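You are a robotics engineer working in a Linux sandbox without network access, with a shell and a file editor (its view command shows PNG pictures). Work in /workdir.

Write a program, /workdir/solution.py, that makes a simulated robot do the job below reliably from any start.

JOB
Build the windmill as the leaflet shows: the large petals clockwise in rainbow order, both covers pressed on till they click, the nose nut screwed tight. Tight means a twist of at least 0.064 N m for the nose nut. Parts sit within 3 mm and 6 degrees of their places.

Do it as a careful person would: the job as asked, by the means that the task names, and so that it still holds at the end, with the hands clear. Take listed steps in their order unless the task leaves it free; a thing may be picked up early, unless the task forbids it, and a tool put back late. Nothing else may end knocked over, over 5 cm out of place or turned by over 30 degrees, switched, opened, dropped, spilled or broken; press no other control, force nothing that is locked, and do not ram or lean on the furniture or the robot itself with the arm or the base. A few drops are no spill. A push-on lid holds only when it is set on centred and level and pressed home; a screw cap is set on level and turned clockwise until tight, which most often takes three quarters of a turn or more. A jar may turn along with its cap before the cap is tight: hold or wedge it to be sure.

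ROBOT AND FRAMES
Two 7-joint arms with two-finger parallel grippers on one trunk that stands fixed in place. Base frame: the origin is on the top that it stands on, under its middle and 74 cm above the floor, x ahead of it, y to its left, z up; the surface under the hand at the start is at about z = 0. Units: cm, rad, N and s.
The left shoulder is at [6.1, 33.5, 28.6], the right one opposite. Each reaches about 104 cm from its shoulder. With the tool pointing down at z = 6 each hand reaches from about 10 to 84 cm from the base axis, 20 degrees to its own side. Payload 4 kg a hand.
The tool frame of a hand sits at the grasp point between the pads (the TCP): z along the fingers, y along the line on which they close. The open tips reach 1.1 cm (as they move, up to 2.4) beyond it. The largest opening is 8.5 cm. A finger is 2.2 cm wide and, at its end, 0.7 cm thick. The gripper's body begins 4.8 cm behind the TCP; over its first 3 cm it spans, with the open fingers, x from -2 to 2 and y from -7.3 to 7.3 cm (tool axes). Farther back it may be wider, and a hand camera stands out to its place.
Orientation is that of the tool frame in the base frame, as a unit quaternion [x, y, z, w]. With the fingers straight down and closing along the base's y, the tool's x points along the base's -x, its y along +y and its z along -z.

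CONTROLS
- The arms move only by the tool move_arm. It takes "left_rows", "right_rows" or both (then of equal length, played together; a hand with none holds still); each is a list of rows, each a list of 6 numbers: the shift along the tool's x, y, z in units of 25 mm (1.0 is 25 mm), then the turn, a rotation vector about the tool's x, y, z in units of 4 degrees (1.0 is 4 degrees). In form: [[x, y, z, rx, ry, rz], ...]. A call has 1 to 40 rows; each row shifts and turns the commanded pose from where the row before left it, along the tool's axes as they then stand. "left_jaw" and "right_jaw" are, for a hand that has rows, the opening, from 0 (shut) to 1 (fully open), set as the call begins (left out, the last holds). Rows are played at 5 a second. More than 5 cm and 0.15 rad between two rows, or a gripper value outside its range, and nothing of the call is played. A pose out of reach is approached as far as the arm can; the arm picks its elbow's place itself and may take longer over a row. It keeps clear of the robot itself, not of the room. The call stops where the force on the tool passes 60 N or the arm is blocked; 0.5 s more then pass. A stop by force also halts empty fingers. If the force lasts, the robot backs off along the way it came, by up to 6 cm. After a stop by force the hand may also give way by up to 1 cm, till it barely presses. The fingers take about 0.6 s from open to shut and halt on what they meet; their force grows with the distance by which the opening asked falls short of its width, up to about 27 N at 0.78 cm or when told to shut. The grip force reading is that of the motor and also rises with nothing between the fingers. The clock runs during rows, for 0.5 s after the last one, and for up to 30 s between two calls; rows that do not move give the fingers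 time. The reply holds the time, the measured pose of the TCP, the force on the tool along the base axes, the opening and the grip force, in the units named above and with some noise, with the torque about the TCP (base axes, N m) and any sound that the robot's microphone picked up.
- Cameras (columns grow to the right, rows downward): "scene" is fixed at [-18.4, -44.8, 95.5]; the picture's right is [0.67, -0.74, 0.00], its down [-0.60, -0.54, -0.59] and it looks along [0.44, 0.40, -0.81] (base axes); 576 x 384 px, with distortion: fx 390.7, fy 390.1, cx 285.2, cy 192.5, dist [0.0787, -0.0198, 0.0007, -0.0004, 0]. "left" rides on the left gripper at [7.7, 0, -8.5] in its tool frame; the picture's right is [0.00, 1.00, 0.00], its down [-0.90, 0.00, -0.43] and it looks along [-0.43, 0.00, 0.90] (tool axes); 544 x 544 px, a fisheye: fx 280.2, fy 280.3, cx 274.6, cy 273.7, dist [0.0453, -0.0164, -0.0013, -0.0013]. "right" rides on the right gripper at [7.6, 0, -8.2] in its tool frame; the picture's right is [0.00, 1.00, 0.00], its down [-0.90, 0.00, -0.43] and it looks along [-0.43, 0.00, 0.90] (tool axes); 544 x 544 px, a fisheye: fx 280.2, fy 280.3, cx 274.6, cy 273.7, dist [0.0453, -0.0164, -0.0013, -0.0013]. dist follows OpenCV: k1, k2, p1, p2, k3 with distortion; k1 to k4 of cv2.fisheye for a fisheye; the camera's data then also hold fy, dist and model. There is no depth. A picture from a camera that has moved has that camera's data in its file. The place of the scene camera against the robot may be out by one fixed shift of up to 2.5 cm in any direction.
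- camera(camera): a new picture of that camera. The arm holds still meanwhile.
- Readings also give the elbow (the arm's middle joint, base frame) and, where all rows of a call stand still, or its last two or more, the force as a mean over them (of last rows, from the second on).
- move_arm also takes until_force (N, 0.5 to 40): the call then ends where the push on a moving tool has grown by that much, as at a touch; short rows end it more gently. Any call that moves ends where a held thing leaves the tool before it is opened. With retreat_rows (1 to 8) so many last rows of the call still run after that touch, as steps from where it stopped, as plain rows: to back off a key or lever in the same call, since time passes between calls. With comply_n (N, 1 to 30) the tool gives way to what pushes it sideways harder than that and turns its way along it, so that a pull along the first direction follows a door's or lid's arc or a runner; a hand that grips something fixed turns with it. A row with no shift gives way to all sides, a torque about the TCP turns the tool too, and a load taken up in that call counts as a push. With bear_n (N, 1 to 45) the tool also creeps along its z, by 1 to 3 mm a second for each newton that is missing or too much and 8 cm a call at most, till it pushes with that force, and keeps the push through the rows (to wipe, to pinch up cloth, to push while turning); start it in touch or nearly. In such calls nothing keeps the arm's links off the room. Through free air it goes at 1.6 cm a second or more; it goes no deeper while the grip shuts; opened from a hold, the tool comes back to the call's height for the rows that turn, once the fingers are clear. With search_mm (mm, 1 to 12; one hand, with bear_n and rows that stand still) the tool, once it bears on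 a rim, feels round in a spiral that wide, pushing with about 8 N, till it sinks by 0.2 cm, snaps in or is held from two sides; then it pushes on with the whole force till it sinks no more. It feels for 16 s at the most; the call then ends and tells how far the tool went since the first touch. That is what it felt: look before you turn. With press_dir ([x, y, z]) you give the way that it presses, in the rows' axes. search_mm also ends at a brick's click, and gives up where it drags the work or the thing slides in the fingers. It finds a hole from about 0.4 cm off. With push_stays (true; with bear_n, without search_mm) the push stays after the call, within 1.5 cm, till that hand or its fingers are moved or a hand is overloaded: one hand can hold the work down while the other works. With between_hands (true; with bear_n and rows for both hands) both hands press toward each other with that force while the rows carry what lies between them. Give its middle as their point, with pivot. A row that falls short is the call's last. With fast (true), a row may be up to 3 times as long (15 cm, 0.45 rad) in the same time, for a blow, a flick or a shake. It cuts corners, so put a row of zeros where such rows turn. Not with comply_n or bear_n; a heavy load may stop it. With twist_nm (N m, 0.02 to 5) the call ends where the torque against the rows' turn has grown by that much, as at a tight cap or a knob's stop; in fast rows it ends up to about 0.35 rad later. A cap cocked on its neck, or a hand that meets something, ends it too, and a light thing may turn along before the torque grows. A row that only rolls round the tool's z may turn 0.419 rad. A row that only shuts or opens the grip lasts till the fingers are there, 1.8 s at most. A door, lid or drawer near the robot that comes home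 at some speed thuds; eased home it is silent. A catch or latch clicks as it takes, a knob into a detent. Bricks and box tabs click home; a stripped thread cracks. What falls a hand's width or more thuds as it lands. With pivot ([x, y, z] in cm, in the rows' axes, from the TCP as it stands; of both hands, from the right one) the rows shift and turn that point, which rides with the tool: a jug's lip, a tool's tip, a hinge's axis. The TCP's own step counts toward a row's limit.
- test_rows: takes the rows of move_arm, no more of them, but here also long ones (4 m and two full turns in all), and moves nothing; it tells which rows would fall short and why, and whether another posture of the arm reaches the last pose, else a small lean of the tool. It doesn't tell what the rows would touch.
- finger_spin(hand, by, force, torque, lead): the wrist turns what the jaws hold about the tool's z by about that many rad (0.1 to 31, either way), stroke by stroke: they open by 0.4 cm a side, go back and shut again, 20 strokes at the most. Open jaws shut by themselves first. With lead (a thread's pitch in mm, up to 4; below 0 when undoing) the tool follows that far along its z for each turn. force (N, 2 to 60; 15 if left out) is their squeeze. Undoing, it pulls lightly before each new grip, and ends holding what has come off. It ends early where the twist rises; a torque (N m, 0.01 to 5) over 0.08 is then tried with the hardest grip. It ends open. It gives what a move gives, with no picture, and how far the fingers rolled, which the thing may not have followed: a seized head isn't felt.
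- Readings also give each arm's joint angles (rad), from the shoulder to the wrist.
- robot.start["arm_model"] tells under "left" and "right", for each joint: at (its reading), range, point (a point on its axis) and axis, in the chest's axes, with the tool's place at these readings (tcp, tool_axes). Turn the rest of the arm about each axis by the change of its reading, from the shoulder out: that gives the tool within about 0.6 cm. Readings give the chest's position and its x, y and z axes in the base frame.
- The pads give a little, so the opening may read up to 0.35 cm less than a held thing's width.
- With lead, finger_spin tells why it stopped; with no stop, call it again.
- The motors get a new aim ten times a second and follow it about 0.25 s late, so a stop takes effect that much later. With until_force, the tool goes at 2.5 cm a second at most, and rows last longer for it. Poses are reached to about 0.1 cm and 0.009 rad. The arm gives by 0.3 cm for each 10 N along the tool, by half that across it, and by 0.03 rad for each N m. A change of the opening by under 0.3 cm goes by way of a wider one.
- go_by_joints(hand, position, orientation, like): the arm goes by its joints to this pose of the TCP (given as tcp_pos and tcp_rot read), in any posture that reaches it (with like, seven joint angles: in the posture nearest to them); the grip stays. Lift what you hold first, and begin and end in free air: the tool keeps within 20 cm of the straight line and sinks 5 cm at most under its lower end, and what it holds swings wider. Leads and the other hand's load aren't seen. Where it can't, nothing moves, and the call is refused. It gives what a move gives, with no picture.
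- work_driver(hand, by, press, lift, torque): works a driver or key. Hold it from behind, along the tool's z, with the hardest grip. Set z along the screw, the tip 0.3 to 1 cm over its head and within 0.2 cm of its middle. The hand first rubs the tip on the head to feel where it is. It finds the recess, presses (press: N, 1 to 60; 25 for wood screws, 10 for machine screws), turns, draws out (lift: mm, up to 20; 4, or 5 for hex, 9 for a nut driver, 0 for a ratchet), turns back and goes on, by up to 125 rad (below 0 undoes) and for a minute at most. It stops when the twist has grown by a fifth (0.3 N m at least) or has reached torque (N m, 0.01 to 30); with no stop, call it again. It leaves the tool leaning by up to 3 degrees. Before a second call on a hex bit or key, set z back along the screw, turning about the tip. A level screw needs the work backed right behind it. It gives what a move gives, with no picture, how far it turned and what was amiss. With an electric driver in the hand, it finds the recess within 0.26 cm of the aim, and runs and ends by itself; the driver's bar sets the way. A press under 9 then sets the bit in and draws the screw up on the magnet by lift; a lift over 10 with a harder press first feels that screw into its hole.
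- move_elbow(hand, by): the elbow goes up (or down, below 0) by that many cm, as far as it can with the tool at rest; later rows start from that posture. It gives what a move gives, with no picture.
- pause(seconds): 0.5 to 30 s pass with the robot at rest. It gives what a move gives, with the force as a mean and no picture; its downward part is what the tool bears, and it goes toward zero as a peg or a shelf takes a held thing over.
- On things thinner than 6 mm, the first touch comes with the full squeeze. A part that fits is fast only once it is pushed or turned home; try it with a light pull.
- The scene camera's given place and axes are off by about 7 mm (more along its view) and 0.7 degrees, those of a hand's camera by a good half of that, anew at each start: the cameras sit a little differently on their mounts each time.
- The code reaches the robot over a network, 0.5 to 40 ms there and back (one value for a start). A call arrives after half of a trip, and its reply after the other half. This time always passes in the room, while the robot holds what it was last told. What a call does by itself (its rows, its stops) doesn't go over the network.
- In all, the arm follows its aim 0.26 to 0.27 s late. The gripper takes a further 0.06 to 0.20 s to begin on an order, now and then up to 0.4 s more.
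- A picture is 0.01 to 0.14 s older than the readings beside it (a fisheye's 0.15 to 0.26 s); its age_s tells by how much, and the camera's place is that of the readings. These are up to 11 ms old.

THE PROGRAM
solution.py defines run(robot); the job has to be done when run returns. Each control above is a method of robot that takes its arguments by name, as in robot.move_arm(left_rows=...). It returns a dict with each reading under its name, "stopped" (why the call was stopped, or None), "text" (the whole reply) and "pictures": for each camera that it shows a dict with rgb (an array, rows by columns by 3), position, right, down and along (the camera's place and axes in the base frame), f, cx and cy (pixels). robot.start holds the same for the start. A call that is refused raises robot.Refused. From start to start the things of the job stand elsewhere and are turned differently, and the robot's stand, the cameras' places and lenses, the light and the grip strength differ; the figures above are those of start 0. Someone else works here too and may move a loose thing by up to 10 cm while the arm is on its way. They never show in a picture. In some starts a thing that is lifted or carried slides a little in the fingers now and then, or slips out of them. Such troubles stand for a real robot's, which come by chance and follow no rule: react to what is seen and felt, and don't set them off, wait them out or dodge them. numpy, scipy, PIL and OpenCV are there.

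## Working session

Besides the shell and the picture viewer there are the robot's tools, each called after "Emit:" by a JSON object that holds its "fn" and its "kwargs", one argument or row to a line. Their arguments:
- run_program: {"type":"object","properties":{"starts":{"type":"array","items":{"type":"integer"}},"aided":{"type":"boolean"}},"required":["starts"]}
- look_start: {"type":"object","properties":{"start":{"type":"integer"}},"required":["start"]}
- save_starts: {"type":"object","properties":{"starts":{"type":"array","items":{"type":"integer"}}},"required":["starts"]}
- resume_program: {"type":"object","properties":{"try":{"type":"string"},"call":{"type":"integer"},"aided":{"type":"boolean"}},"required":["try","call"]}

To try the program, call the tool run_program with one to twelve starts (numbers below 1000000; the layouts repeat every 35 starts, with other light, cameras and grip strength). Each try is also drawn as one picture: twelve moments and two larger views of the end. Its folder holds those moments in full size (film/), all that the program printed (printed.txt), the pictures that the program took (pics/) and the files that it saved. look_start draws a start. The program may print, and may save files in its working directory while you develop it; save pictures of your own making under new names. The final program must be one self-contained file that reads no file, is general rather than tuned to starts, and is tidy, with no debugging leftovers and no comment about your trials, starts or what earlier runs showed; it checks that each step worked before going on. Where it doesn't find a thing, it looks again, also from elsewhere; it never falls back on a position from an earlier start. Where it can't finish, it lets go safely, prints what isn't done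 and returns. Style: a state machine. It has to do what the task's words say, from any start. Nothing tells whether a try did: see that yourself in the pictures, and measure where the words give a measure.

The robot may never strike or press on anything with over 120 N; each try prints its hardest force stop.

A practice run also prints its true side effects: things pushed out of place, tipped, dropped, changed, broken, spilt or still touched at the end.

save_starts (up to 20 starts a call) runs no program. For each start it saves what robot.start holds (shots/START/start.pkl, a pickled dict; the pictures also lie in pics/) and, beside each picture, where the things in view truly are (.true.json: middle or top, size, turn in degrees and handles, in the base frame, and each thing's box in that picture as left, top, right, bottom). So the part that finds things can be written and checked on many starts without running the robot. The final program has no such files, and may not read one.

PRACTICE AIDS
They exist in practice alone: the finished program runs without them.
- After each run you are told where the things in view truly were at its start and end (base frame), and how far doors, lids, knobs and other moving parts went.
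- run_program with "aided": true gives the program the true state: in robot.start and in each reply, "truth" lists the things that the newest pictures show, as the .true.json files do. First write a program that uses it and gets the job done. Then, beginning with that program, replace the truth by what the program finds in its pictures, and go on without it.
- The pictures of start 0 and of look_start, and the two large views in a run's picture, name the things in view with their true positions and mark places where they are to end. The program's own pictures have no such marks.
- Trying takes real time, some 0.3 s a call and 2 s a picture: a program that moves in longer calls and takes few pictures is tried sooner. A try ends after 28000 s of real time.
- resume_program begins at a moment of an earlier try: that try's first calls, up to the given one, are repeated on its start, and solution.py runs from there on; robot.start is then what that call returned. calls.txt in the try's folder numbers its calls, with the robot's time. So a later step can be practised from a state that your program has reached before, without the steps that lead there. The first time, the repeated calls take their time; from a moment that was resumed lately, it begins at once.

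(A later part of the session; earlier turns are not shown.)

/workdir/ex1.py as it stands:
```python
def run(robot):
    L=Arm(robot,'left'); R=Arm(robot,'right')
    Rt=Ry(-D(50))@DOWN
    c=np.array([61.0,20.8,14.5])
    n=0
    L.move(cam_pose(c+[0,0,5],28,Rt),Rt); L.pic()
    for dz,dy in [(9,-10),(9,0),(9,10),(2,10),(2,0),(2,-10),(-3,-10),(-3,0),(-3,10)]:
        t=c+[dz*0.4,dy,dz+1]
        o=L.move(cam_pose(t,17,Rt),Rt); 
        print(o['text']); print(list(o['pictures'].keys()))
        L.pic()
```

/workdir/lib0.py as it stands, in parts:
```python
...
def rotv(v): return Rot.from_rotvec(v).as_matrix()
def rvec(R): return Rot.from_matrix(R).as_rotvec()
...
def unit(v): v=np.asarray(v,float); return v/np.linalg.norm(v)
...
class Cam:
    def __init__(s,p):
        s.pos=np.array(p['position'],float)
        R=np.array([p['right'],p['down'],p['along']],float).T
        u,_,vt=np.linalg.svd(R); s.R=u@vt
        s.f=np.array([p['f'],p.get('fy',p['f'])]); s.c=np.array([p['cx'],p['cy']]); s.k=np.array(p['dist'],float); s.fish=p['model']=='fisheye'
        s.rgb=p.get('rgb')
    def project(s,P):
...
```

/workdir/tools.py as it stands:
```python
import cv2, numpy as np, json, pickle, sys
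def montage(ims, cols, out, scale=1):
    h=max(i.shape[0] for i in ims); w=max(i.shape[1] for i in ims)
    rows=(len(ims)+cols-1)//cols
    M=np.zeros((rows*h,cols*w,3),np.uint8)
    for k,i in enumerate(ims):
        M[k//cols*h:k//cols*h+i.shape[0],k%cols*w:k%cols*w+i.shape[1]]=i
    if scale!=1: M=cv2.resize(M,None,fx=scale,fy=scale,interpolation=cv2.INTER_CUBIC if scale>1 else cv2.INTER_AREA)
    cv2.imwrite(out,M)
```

View /workdir/runs/005_start0/film.png

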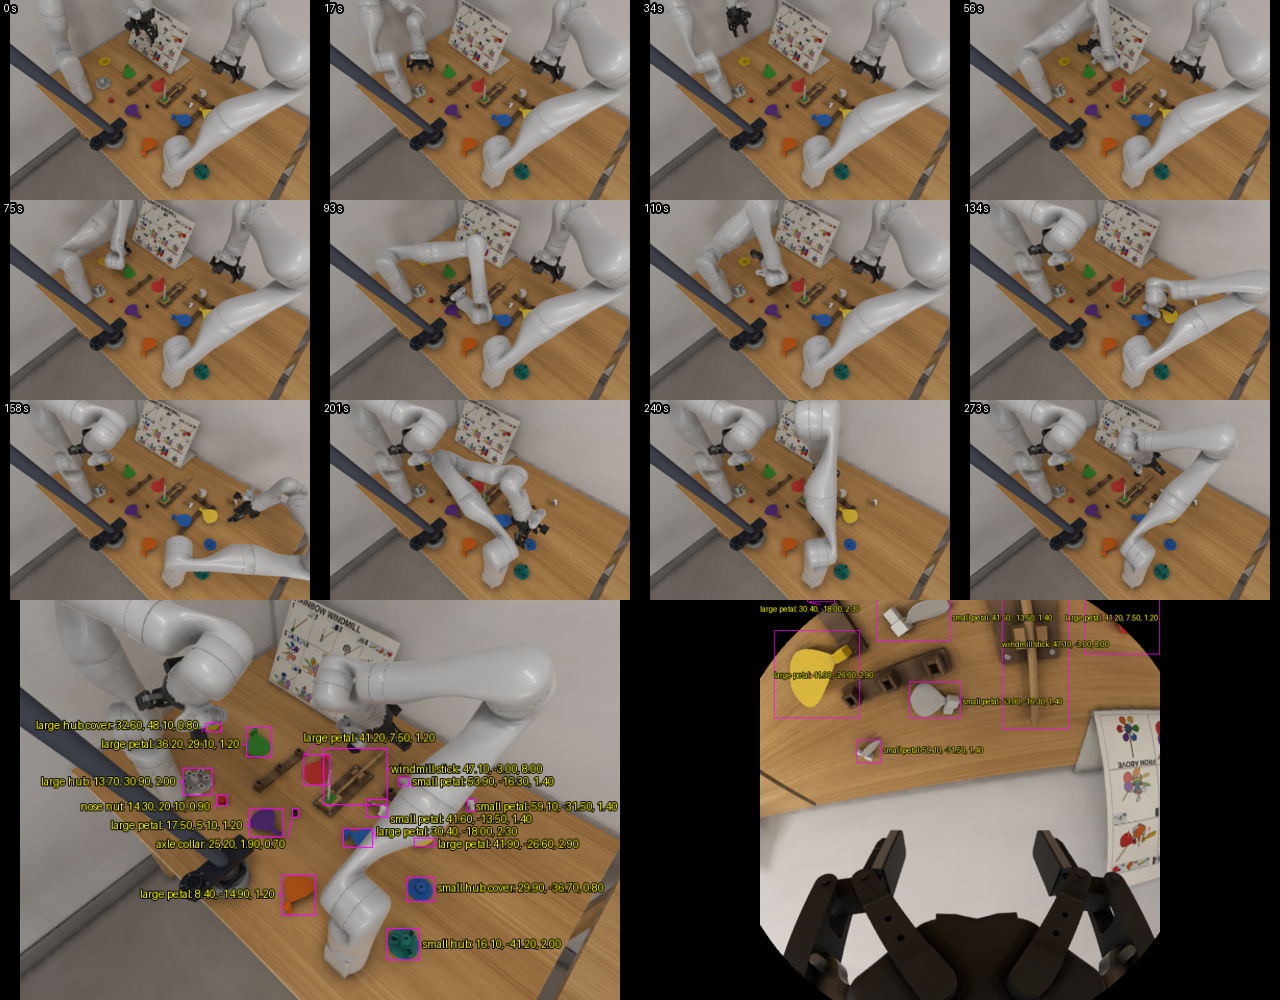

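```bash
cd /workdir; ls runs/005_start0 runs/005_start0/film; cat > kin0.py <<'EOF'
from lib0 import *
def fk(m,q,chest=np.array([0,0,28.58])):
    R=np.eye(3); t=np.zeros(3); pts=[]; axs=[]
    for i in range(7):
        a=unit(m['axis'][i]); p=np.array(m['point'][i])
        pts.append(R@p+t+chest); axs.append(R@a)
        Ri=rotv(a*(q[i]-m['at'][i]))
        t=t+R@(p-Ri@p); R=R@Ri
    return R@np.array(m['tcp'])+t+chest, R@np.array(m['tool_axes']).T, np.array(pts), np.array(axs)
EOF
python3 -c "
from kin0 import *
np.set_printoptions(precision=3,suppress=True,linewidth=150)
st=pickle.load(open('shots/0/start.pkl','rb'))
log=pickle.load(open('runs/005_start0/log.pkl','rb'))
for e in log[::4]:
    p,R,_,_=fk(st['arm_model'][e['hand']],e['q'])
    c=Cam(e['pic'])
    print(e['hand'],p-e['p'],rvec(R.T@e['R']), e['R'].T@(c.pos-e['p']))
for s in [0,1,2,3]:
  st=pickle.load(open(f'shots/{s}/start.pkl','rb'))
  for h in ['left','right']:
    p,R,pts,axs=fk(st['arm_model'][h],np.zeros(7)); print(s,h,p,R.ravel()); 
    if s<1: print(np.c_[pts,axs])
"
```

```text
runs/005_start0:
calls.txt
film
film.png
log.pkl
pics
printed.txt
solution.py

runs/005_start0/film:
00_0s.png
01_17s.png
02_34s.png
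03_56s.png
04_75s.png
05_93s.png
06_110s.png
07_134s.png
08_158s.png
09_201s.png
10_240s.png
11_273s.png
left [-0.04  -0.049 -0.013] [-0.001  0.     0.   ] [ 7.598  0.01  -8.422]
left [-0.041 -0.012 -0.006] [-0.001 -0.001 -0.001] [ 7.616 -0.06  -8.427]
left [-0.014 -0.043 -0.007] [-0.    -0.001 -0.   ] [ 7.685 -0.1   -8.44 ]
left [ 0.001 -0.001  0.015] [ 0. -0.  0.] [ 7.658 -0.091 -8.421]
left [ 0.028 -0.026  0.012] [0.001 0.    0.001] [ 7.779 -0.03  -8.45 ]
left [-0.021  0.03  -0.042] [ 0.002 -0.001  0.001] [ 7.693 -0.062 -8.383]
left [-0.014 -0.059  0.007] [-0.001  0.002 -0.001] [ 7.694  0.096 -8.428]
left [ 0.023 -0.002 -0.013] [-0.001 -0.     0.001] [ 7.584  0.019 -8.432]
right [-0.036 -0.04  -0.007] [-0. -0. -0.] [ 7.635  0.018 -8.274]
right [ 0.001 -0.002  0.036] [0.    0.001 0.001] [ 7.609 -0.021 -8.32 ]
right [-0.001 -0.005  0.052] [-0.     0.    -0.001] [ 7.565  0.031 -8.323]
right [-0.007 -0.057  0.02 ] [0.002 0.001 0.001] [ 7.556 -0.043 -8.319]
right [-0.022 -0.005 -0.014] [-0.001  0.    -0.   ] [ 7.546  0.034 -8.306]
right [ 0.024  0.053 -0.023] [-0.001  0.003  0.002] [ 7.619  0.023 -8.308]
right [-0.032 -0.005  0.017] [-0.002  0.001 -0.001] [ 7.512  0.035 -8.255]
right [ 0.02  -0.004 -0.062] [-0.001  0.    -0.001] [ 7.625  0.014 -8.303]
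right [-0.025 -0.032  0.055] [-0.002  0.002  0.   ] [ 7.55   0.005 -8.315]
right [-0.031  0.047  0.052] [0.002 0.    0.001] [ 7.528  0.017 -8.309]
0 left [  5.997  32.866 133.044] [-1. -0. -0.  0. -1.  0. -0.  0.  1.]
[[  6.     33.     15.75    0.      0.     -1.   ]
 [  5.996  33.539  28.58   -0.      1.      0.   ]
 [  5.998  34.179  49.624  -0.      0.      1.   ]
 [  6.001  33.541  70.66    0.      1.     -0.   ]
 [  5.999  32.901  91.496   0.      0.      1.   ]
 [  6.004  32.886 102.094   0.      1.     -0.   ]
 [  5.998  32.865 118.834  -0.      0.      1.   ]]
0 right [  6.012 -32.869 133.045] [-1. -0.  0.  0. -1. -0.  0. -0.  1.]
[[  6.    -33.     15.75    0.      0.      1.   ]
 [  6.    -33.539  28.58    0.      1.      0.   ]
 [  6.001 -34.174  49.618  -0.     -0.     -1.   ]
 [  6.001 -33.537  70.664   0.      1.      0.   ]
 [  6.013 -32.894  91.507  -0.     -0.     -1.   ]
 [  6.007 -32.88  102.095   0.      1.      0.   ]
 [  6.009 -32.865 118.845  -0.      0.     -1.   ]]
1 left [  5.984  32.864 133.051] [-1. -0. -0.  0. -1.  0. -0.  0.  1.]
1 right [  5.991 -32.872 133.035] [-1. -0.  0.  0. -1.  0.  0.  0.  1.]
2 left [  6.003  32.864 133.043] [-1. -0. -0.  0. -1. -0. -0. -0.  1.]
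2 right [  5.995 -32.861 133.042] [-1.  0.  0. -0. -1. -0.  0. -0.  1.]
3 left [  6.002  32.866 133.047] [-1. -0.  0.  0. -1.  0.  0.  0.  1.]
3 right [  6.    -32.864 133.047] [-1.  0.  0. -0. -1.  0.  0.  0.  1.]
```

```bash
cd /workdir; python3 -c "
from tools import *
from kin0 import *
np.set_printoptions(precision=3,suppress=True,linewidth=150)
log=pickle.load(open('runs/005_start0/log.pkl','rb'))
ims=[]
for k in [0,1,6,7,9,10,32,33,34,36,47,48]:
    im=log[k]['pic']['rgb'][...,::-1].copy(); cv2.putText(im,str(k),(10,30),0,1,(255,255,255),2); ims.append(im)
montage(ims,4,'tmp/m.png',0.9)
for h in ['left','right']:
  E=[e for e in log if e['hand']==h]
  A=np.concatenate([np.c_[e['R'],np.eye(3)] for e in E]); b=np.concatenate([Cam(e['pic']).pos-e['p'] for e in E])
  x=np.linalg.lstsq(A,b,rcond=None)[0]; print(h,x,(A@x-b).reshape(-1,3).std(0))
  rv=np.array([rvec(e['R'].T@Cam(e['pic']).R) for e in E]); print(rv.mean(0),rv.std(0))
"
```

```text
left [ 7.687 -0.007 -8.462  0.074  0.025 -0.039] [0.018 0.014 0.017]
[-0.349 -0.348  1.542] [0.001 0.001 0.001]
right [ 7.587 -0.    -8.241 -0.031  0.007  0.073] [0.017 0.015 0.017]
[-0.349 -0.349  1.541] [0.001 0.001 0.001]
```

View /workdir/tmp/m.png

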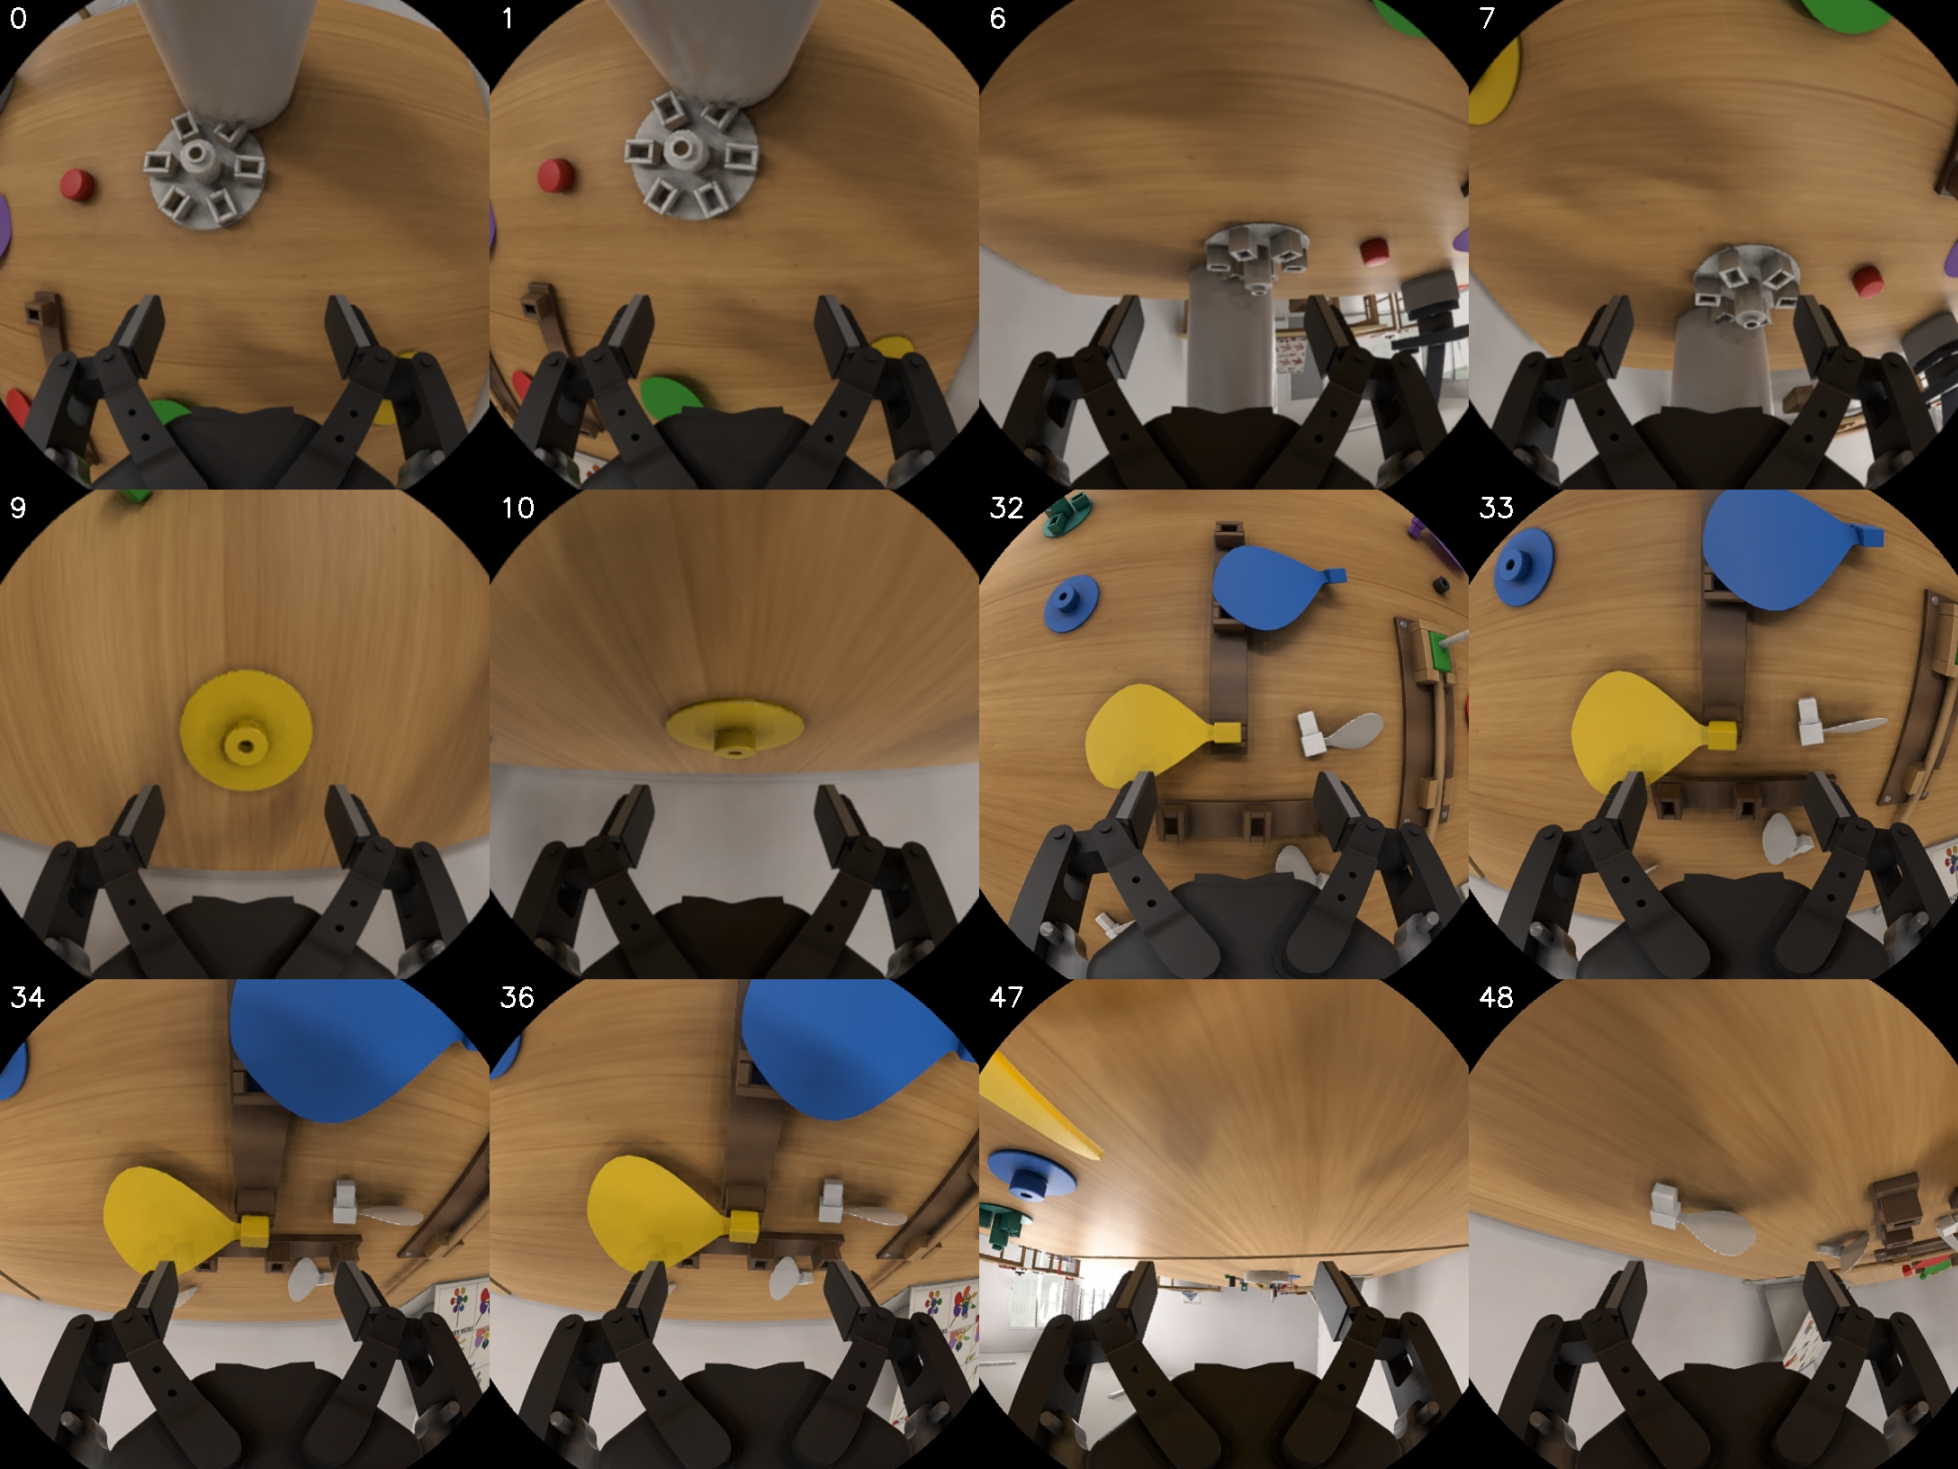

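```bash
cd /workdir; cat > ortho.py <<'EOF'
from tools import *
from kin0 import *
def ortho(c,xr=(-20,100),yr=(-90,100),res=4,z=0):
    X,Y=np.meshgrid(np.arange(xr[1],xr[0],-1/res),np.arange(yr[1],yr[0],-1/res),indexing='ij')
    P=np.stack([X,Y,np.full_like(X,z)],-1); m=c.project(P).astype(np.float32)
    if not c.fish:
        q=(P-c.pos)@c.R; m[np.hypot(q[...,0],q[...,1])>1.2*q[...,2]]=-5
    im=cv2.remap(c.rgb[...,::-1],m[...,0],m[...,1],cv2.INTER_LINEAR)
    for x in range(xr[0],xr[1],20):
        r=int((xr[1]-x)*res); cv2.line(im,(0,r),(im.shape[1],r),(0,255,255),1); cv2.putText(im,str(x),(0,r),0,.5,(0,255,255))
    for y in range(-80,yr[1],20):
        r=int((yr[1]-y)*res); cv2.line(im,(r,0),(r,im.shape[0]),(0,255,255),1); cv2.putText(im,str(y),(r,12),0,.5,(0,255,255))
    return im
if __name__=='__main__':
    ims=[]
    for s in [0,3,22]:
        st=pickle.load(open(f'shots/{s}/start.pkl','rb'))
        ims+=[ortho(Cam(st['pictures'][k]),res=3.4) for k in ['scene','left','right']]
    montage(ims,3,'tmp/m.png')
    st=pickle.load(open(f'shots/0/start.pkl','rb'))
    for q in [[-0.974,0.81,-1.353,2.527,0.965,0.925,1.026],[-0.892,0.833,-1.436,2.531,0.981,1.016,0.815],[-1.257,0.653,-1.002,1.723,0.272,1.342,1.407],[-1.094,0.646,-0.726,2.257,0.878,0.548,1.243]]:
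        print(fk(st['arm_model']['left'],q)[2][3])
    for s in range(25):
        st=pickle.load(open(f'shots/{s}/start.pkl','rb'))
        print(s,st['left_tcp_pos'],st['right_tcp_pos'],st['left_joint angles'],st['right_joint angles'],st['pictures']['scene']['position'],st['pictures']['left']['rgb'].shape,st['pictures']['left']['f'],st['pictures']['right']['f'],st['pictures']['left']['model'])
EOF
python3 ortho.py
```

```text
[22.02629082 58.43572355 58.04385397]
[24.43168313 57.5865435  57.3520216 ]
[12.96690305 57.16741154 62.32744501]
[16.84804964 55.52631203 62.4335739 ]
0 [35.74, 11.82, 35.79] [48.23, -25.09, 26.97] [0.194, 0.155, -0.501, 1.546, 0.075, 1.459, 2.443] [-0.546, 0.595, -1.206, 1.566, 0.564, 1.372, 2.426] [-18.4 -44.8  95.5] (544, 544, 3) 280.2 280.2 fisheye
1 [44.08, 13.12, 34.51] [49.77, -38.61, 27.3] [0.201, 0.309, -0.393, 1.389, 0.117, 1.464, 2.552] [0.564, 0.483, 1.07, 1.573, -0.433, 1.344, -2.587] [-8.27 -0.3  77.57] (544, 544, 3) 280.2 280.2 fisheye
2 [45.55, 6.31, 36.41] [54.57, -41.32, 26.33] [0.037, 0.6, -1.114, 1.15, 0.536, 1.679, 2.135] [0.37, 0.581, 0.932, 1.408, -0.466, 1.381, -2.573] [ -48.49 -113.48  144.49] (544, 544, 3) 280.2 280.2 fisheye
3 [42.79, 57.01, 28.58] [45.23, 8.25, 27.51] [-0.246, 0.346, 0.473, 1.536, -0.161, 1.299, -2.403] [0.84, 0.656, 0.066, 1.026, -0.04, 1.463, 2.36] [-31.44 -42.41  72.85] (544, 544, 3) 280.2 280.2 fisheye
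4 [41.53, 46.99, 32.93] [37.62, -0.03, 36.2] [0.497, 0.271, 1.143, 1.618, -0.25, 1.412, -2.47] [0.819, 0.346, 0.023, 1.258, -0.007, 1.538, 2.344] [ -60.39 -106.93  100.85] (544, 544, 3) 280.2 280.2 fisheye
5 [44.54, 11.37, 33.3] [47.51, -26.38, 28.3] [0.187, 0.354, -0.475, 1.381, 0.161, 1.443, 2.487] [-0.606, 0.578, -1.25, 1.564, 0.553, 1.403, 2.45] [ -41.46 -117.42  139.87] (544, 544, 3) 280.2 280.2 fisheye
6 [43.14, 15.87, 28.75] [47.47, -26.47, 29.77] [-0.283, 0.449, -1.054, 1.592, 0.398, 1.337, 2.32] [-0.614, 0.569, -1.271, 1.531, 0.546, 1.445, 2.461] [ -0.53 -66.87  87.91] (544, 544, 3) 280.2 280.2 fisheye
7 [36.95, 7.09, 34.52] [45.04, -30.43, 29.56] [0.374, 0.248, -0.419, 1.473, 0.099, 1.442, 2.347] [-0.819, 0.675, -1.546, 1.623, 0.675, 1.515, 2.374] [ -36.73 -105.34   86.57] (544, 544, 3) 280.2 280.2 fisheye
8 [45.5, 6.64, 36.43] [43.2, -32.99, 31.52] [0.234, 0.454, -0.609, 1.168, 0.253, 1.59, 2.353] [2.14, -0.742, 1.349, 1.684, 0.721, 1.635, 2.332] [-45.29 -96.76  93.74] (544, 544, 3) 280.2 280.2 fisheye
9 [54.23, -3.14, 28.62] [42.87, -46.14, 36.38] [0.517, 0.78, -0.34, 0.794, 0.237, 1.595, 2.384] [0.414, 0.25, 1.0, 1.491, -0.209, 1.515, -2.557] [ -70.54 -176.35  155.86] (544, 544, 3) 280.2 280.2 fisheye
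10 [43.7, 14.33, 26.86] [44.95, -30.57, 26.66] [0.058, 0.358, -0.553, 1.607, 0.195, 1.234, 2.494] [-0.817, 0.731, -1.557, 1.693, 0.735, 1.47, 2.316] [-15.98 -48.29  90.85] (544, 544, 3) 280.2 280.2 fisheye
11 [45.58, 6.01, 36.43] [44.53, -44.13, 25.72] [0.628, 0.4, 0.052, 1.169, -0.021, 1.573, 2.562] [0.461, 0.38, 1.031, 1.733, -0.346, 1.227, -2.482] [ -7.62 -86.67  65.3 ] (544, 544, 3) 280.2 280.2 fisheye
12 [45.4, 7.37, 33.77] [39.0, -37.85, 29.72] [0.302, 0.417, -0.436, 1.271, 0.171, 1.489, 2.423] [-2.265, -0.73, -1.251, 1.78, -0.686, 1.62, -2.068] [-12.42 -91.31  34.52] (544, 544, 3) 280.2 280.2 fisheye
13 [39.82, 23.01, 34.46] [43.87, -13.77, 27.68] [-0.377, 0.161, -0.775, 1.611, 0.113, 1.415, 2.733] [0.028, 0.374, -0.623, 1.573, 0.225, 1.267, 2.457] [-38.56 -67.12  94.46] (544, 544, 3) 280.2 280.2 fisheye
14 [36.77, 7.97, 33.9] [50.3, -36.38, 29.55] [0.433, 0.223, -0.316, 1.513, 0.07, 1.415, 2.391] [0.648, 0.503, 1.157, 1.51, -0.463, 1.429, -2.613] [ -63.38 -106.02  119.54] (544, 544, 3) 280.2 280.2 fisheye
15 [50.44, 37.22, 27.84] [36.9, -7.37, 35.66] [0.583, 0.49, 1.063, 1.541, -0.433, 1.365, -2.623] [0.489, 0.225, -0.26, 1.45, 0.058, 1.473, 2.393] [-13.07 -56.2   73.34] (544, 544, 3) 280.2 280.2 fisheye
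16 [46.67, 27.9, 32.3] [43.15, -15.99, 25.75] [-0.616, 0.44, -1.117, 1.501, 0.396, 1.445, 2.628] [-0.089, 0.372, -0.714, 1.665, 0.26, 1.201, 2.454] [-21.21 -79.43 156.34] (544, 544, 3) 280.2 280.2 fisheye
17 [45.26, -8.09, 31.66] [39.62, -46.64, 28.49] [0.881, 0.646, 0.171, 0.913, -0.103, 1.588, 2.396] [0.129, 0.169, 0.614, 1.773, -0.103, 1.23, -2.628] [   0.8  -106.17   37.9 ] (544, 544, 3) 280.2 280.2 fisheye
18 [43.11, 61.69, 25.85] [37.54, 2.23, 27.72] [-0.398, 0.429, 0.398, 1.492, -0.171, 1.253, -2.325] [0.838, 0.415, 0.0, 1.426, 0.0, 1.3, 2.304] [-39.89 -58.39 105.78] (544, 544, 3) 280.2 280.2 fisheye
19 [46.0, 0.43, 36.36] [37.07, -27.19, 35.11] [0.649, 0.503, -0.061, 1.011, 0.03, 1.628, 2.44] [2.053, -0.531, 1.251, 1.733, 0.503, 1.588, 2.302] [ -54.95 -100.65  152.91] (544, 544, 3) 280.2 280.2 fisheye
20 [47.75, 40.67, 31.61] [37.62, -0.2, 25.59] [0.283, 0.307, 0.646, 1.513, -0.187, 1.382, -2.766] [0.799, 0.393, 0.0, 1.534, 0.0, 1.216, 2.34] [-28.64 -46.81  78.28] (544, 544, 3) 280.2 280.2 fisheye
21 [36.36, 9.63, 36.19] [48.46, -24.61, 30.61] [0.37, 0.187, -0.349, 1.487, 0.063, 1.478, 2.423] [-0.485, 0.511, -1.096, 1.471, 0.456, 1.433, 2.522] [ -22.74 -118.79   52.42] (544, 544, 3) 280.2 280.2 fisheye
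22 [45.81, -3.71, 36.37] [47.72, -42.55, 26.8] [0.747, 0.576, 0.01, 0.885, -0.005, 1.681, 2.403] [0.398, 0.403, 0.901, 1.621, -0.326, 1.276, -2.581] [ -16.54 -110.48  106.15] (544, 544, 3) 280.2 280.2 fisheye
23 [28.18, 75.06, 28.45] [37.5, -2.93, 32.25] [-0.791, 0.433, 0.461, 1.412, -0.194, 1.342, -1.881] [0.702, 0.307, -0.08, 1.442, 0.024, 1.395, 2.36] [ -9.51 -10.31  97.39] (544, 544, 3) 280.2 280.2 fisheye
24 [43.42, 15.1, 34.7] [48.32, -24.82, 28.63] [-0.136, 0.351, -0.838, 1.422, 0.258, 1.482, 2.449] [-0.469, 0.501, -1.031, 1.524, 0.435, 1.365, 2.545] [-22.53 -75.15 112.49] (544, 544, 3) 280.2 280.2 fisheye
```

View /workdir/tmp/m.png

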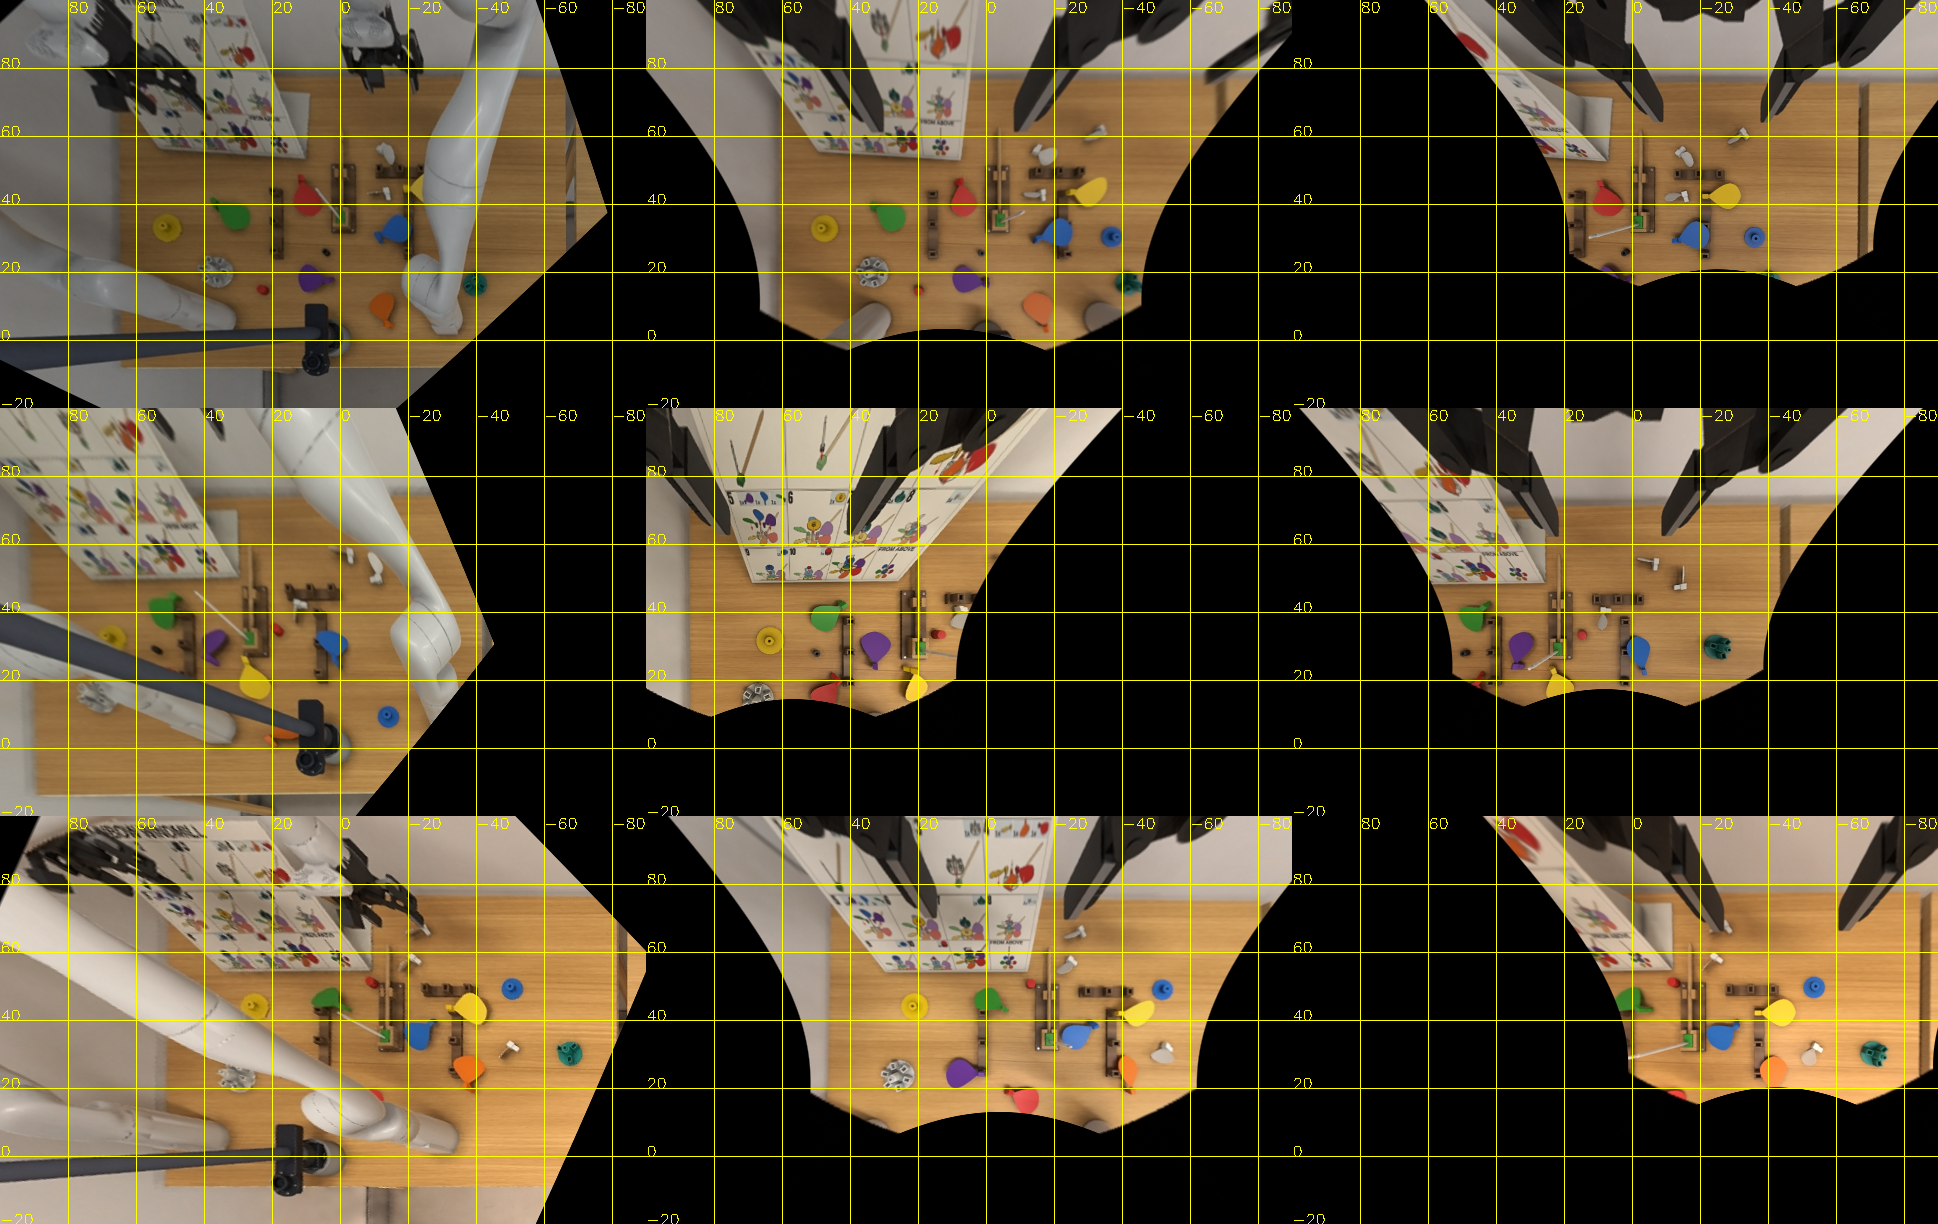

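```bash
cd /workdir; cat > kin1.py <<'EOF'
UPPER,FORE,HANDLEN=42.08,31.43,30.95
QMAX=np.array([3.05,2.19,3.05,2.53,3.05,2.04,3.05]); QMIN=-QMAX; QMIN[3]=0.04
def bz(a):
    c,s=np.cos(a),np.sin(a); o=np.zeros(np.shape(a)+(3,3)); o[...,0,0]=c;o[...,0,1]=-s;o[...,1,0]=s;o[...,1,1]=c;o[...,2,2]=1; return o
def by(a):
    c,s=np.cos(a),np.sin(a); o=np.zeros(np.shape(a)+(3,3)); o[...,0,0]=c;o[...,0,2]=s;o[...,2,0]=-s;o[...,2,2]=c;o[...,1,1]=1; return o
def wrap(a): return (a+np.pi)%(2*np.pi)-np.pi
def nrm(v): return v/(np.linalg.norm(v,axis=-1,keepdims=True)+1e-12)
HALF=np.diag([-1.,-1,1])
class Kin:
    def __init__(s,hand):
        s.side=1 if hand=='left' else -1
        s.S=np.array([6.,33*s.side,28.58]); s.sg=np.array([-s.side,1,s.side,1,s.side,1,s.side])
    def fk(s,q):
        t=np.asarray(q)*s.sg
        R1=bz(t[...,0]); R2=R1@by(t[...,1]); R3=R2@bz(t[...,2]); R4=R3@by(t[...,3]); R5=R4@bz(t[...,4]); R6=R5@by(t[...,5])
        S=s.S+1.18*s.side*R1[...,1]; E=S+UPPER*R2[...,2]-0.64*s.side*R3[...,1]; W=E-0.64*s.side*R3[...,1]+FORE*R4[...,2]
        p=W+HANDLEN*R6[...,2]
        return p,R6@bz(t[...,6])@HALF,E,W,np.stack([np.broadcast_to([0,0,1.],p.shape),R1[...,1],R2[...,2],R3[...,1],R4[...,2],R5[...,1],R6[...,2]],-2)*s.sg[:,None]
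    def ik(s,p,R,psi,fs=1,fw=1):
        W0=p-HANDLEN*R[...,2]; S=s.S; W=W0
        for _ in range(3):
            v=W-S; d=np.linalg.norm(v,axis=-1); n=v/d[...,None]
            c4=(d*d-UPPER**2-FORE**2)/(2*UPPER*FORE); q4=np.arccos(np.clip(c4,-1,.99999))
            al=np.arctan2(FORE*np.sin(q4),UPPER+FORE*np.cos(q4))
            a=nrm(np.cross([0,0,1.],n)); up=np.cross(n,a)
            e=up*np.cos(psi)[...,None]+a*np.sin(psi)[...,None]
            u=n*np.cos(al)[...,None]+e*np.sin(al)[...,None]; a4=np.cross(e,n)
            t1=np.arctan2(fs*u[...,1],fs*u[...,0]); a2=np.stack([-np.sin(t1),np.cos(t1),0*t1],-1)
            S=s.S+1.18*s.side*a2; W=W0+1.28*s.side*a4
        q2=fs*np.arccos(np.clip(u[...,2],-1,1)); t3=np.arctan2((np.cross(a2,a4)*u).sum(-1),(a2*a4).sum(-1))
        R4=np.stack([np.cross(a4,u),a4,u],-1)@by(q4); M=np.swapaxes(R4,-1,-2)@R@HALF
        t5=np.arctan2(fw*M[...,1,2],fw*M[...,0,2]); q6=fw*np.arccos(np.clip(M[...,2,2],-1,1)); t7=np.arctan2(fw*M[...,2,1],-fw*M[...,2,0])
        return np.stack(np.broadcast_arrays(t1,q2,t3,q4,t5,q6,t7),-1)*s.sg
    def jac(s,q):
        p,R,E,W,ax=s.fk(q); pts=np.array([s.S,s.S,E,E,W,W,W])
        return p,R,np.r_[np.cross(ax,p-pts).T,ax.T]
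def margin(q): return np.minimum(QMAX-q,q-QMIN).min(-1)
EOF
cat lib0.py kin1.py > tmp/k.py; cat >> tmp/k.py <<'EOF'
np.set_printoptions(precision=3,suppress=True,linewidth=150)
log=pickle.load(open('runs/005_start0/log.pkl','rb'))
for e in log[::6]:
    K=Kin(e['hand']); p,R,E,W,_=K.fk(e['q']); 
    psi=np.linspace(-3.14,3.14,629); Q=K.ik(p,R,psi,np.sign(e['q'][1]),np.sign(e['q'][5])); i=np.abs(Q-e['q']).max(1).argmin()
    print(p-e['p'],rvec(R.T@e['R']),psi[i],Q[i]-e['q'])
# does least-norm motion predict the arm's own choice of elbow?
st=pickle.load(open('shots/0/start.pkl','rb'))
def follow(K,q,p1,R1,n=40):
    p0,R0=K.fk(q)[:2]; rv=rvec(R0.T@R1)
    for i in range(1,n+1):
        for _ in range(2):
            p,R,J=K.jac(q); e=np.r_[p0+(p1-p0)*i/n-p,rvec(R0@rotv(rv*i/n)@R.T)]
            q=q+np.linalg.pinv(J)@e
    return q
for a,b in [(9,10),(32,33),(47,48),(48,49),(49,50),(50,51),(53,54),(54,55),(64,65),(65,66)]:
    K=Kin(log[a]['hand']); print(a,log[a]['q'],'\n   ',log[b]['q'],'\n   ',follow(K,log[a]['q'],log[b]['p'],log[b]['R']))
EOF
python3 tmp/k.py
```

```text
[-0.029 -0.008 -0.009] [-0.001  0.     0.   ] 0.33000000000000007 [-0.001  0.001 -0.002 -0.     0.001  0.    -0.001]
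[0.007 0.09  0.002] [-0.001  0.001  0.   ] 0.45999999999999996 [-0.002  0.001 -0.003 -0.     0.002  0.001 -0.002]
[ 0.04  -0.007  0.024] [ 0. -0.  0.] 0.5499999999999998 [-0.003  0.002 -0.004 -0.    -0.     0.004 -0.   ]
[0.071 0.06  0.024] [0.    0.    0.003] 0.16999999999999993 [-0.004  0.001 -0.006 -0.     0.002  0.004 -0.001]
[ 0.02  -0.078  0.017] [-0.001  0.002 -0.001] 1.0799999999999996 [-0.    -0.003  0.002 -0.     0.    -0.003  0.001]
[ 0.065 -0.049  0.035] [-0.001 -0.     0.001] 0.08999999999999986 [ 0. -0.  0.  0. -0. -0.  0.]
[0.029 0.017 0.045] [0.    0.001 0.001] -1.24 [-0.    -0.003  0.003 -0.     0.001 -0.004 -0.001]
[0.058 0.032 0.043] [0.003 0.001 0.002] -0.9199999999999999 [ 0.001 -0.001  0.002  0.    -0.001 -0.002  0.001]
[ 0.006 -0.014  0.004] [-0.001  0.     0.   ] -0.5899999999999999 [ 0.002 -0.001  0.003  0.    -0.007 -0.002  0.006]
[ 0.069 -0.041  0.019] [-0.    -0.     0.001] 0.22999999999999998 [ 0.002  0.     0.002  0.    -0.001 -0.001  0.001]
[ 0.02   0.026 -0.049] [-0.001  0.    -0.001] 0.5499999999999998 [ 0.002  0.001  0.003  0.    -0.003 -0.001  0.002]
[ 0.022 -0.021  0.006] [-0.003  0.    -0.   ] -1.76 [ 0.001 -0.002 -0.003 -0.     0.003  0.002 -0.   ]
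9 [-1.094  0.646 -0.726  2.257  0.878  0.548  1.243] 
    [ 0.262  0.791 -0.061  2.412  1.333  0.81  -0.096] 
    [ 0.04   0.834 -0.358  2.404  1.373  1.024 -0.158]
32 [-0.278  1.07  -0.955  1.491  0.6    1.381  2.365] 
    [-0.34   0.789 -0.948  1.988  0.876  0.841  2.03 ] 
    [-0.331  0.781 -0.93   1.989  0.862  0.83   2.043]
47 [-0.246  1.155 -0.915  1.822  1.192  1.724 -0.01 ] 
    [-0.887  0.998 -0.726  1.955  2.33  -0.255  2.182] 
    [-0.997  1.113 -0.935  1.951  3.286 -0.181  1.289]
48 [-0.887  0.998 -0.726  1.955  2.33  -0.255  2.182] 
    [-0.583  1.075 -0.387  1.347  2.716 -1.122  2.208] 
    [-0.625  1.095 -0.473  1.345  2.796 -1.1    2.152]
49 [-0.583  1.075 -0.387  1.347  2.716 -1.122  2.208] 
    [-0.25   1.326 -0.117  0.621  2.8   -1.843  2.519] 
    [-0.316  1.348 -0.383  0.619  3.02  -1.818  2.429]
50 [-0.25   1.326 -0.117  0.621  2.8   -1.843  2.519] 
    [ 0.831  1.049  0.93   1.489  2.721 -0.976  1.667] 
    [ 0.651  0.923  0.55   1.484  3.126 -0.913  1.352]
53 [ 1.04   0.665  2.023  2.489  2.475 -1.094  3.053] 
    [-0.607  0.487  0.48   2.161  2.644 -1.281  3.06 ] 
    [-0.184  0.719  1.158  2.176  2.488 -1.534  3.441]
54 [-0.607  0.487  0.48   2.161  2.644 -1.281  3.06 ] 
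    [-0.525  0.543  0.11   1.972  2.958 -1.332  3.065] 
    [-0.38   0.553  0.313  1.978  2.896 -1.353  3.169]
64 [ 3.061 -0.836  1.642  2.058  1.653  1.672  0.969] 
    [ 2.951 -1.058  1.538  1.107  1.11   1.815  1.922] 
    [ 2.954 -1.092  1.469  1.108  1.167  1.856  1.899]
65 [ 2.951 -1.058  1.538  1.107  1.11   1.815  1.922] 
    [ 3.014 -1.232  1.189  1.114  1.407  2.046  3.056] 
    [ 2.977 -1.131  1.386  1.114  1.233  1.909  3.099]
```

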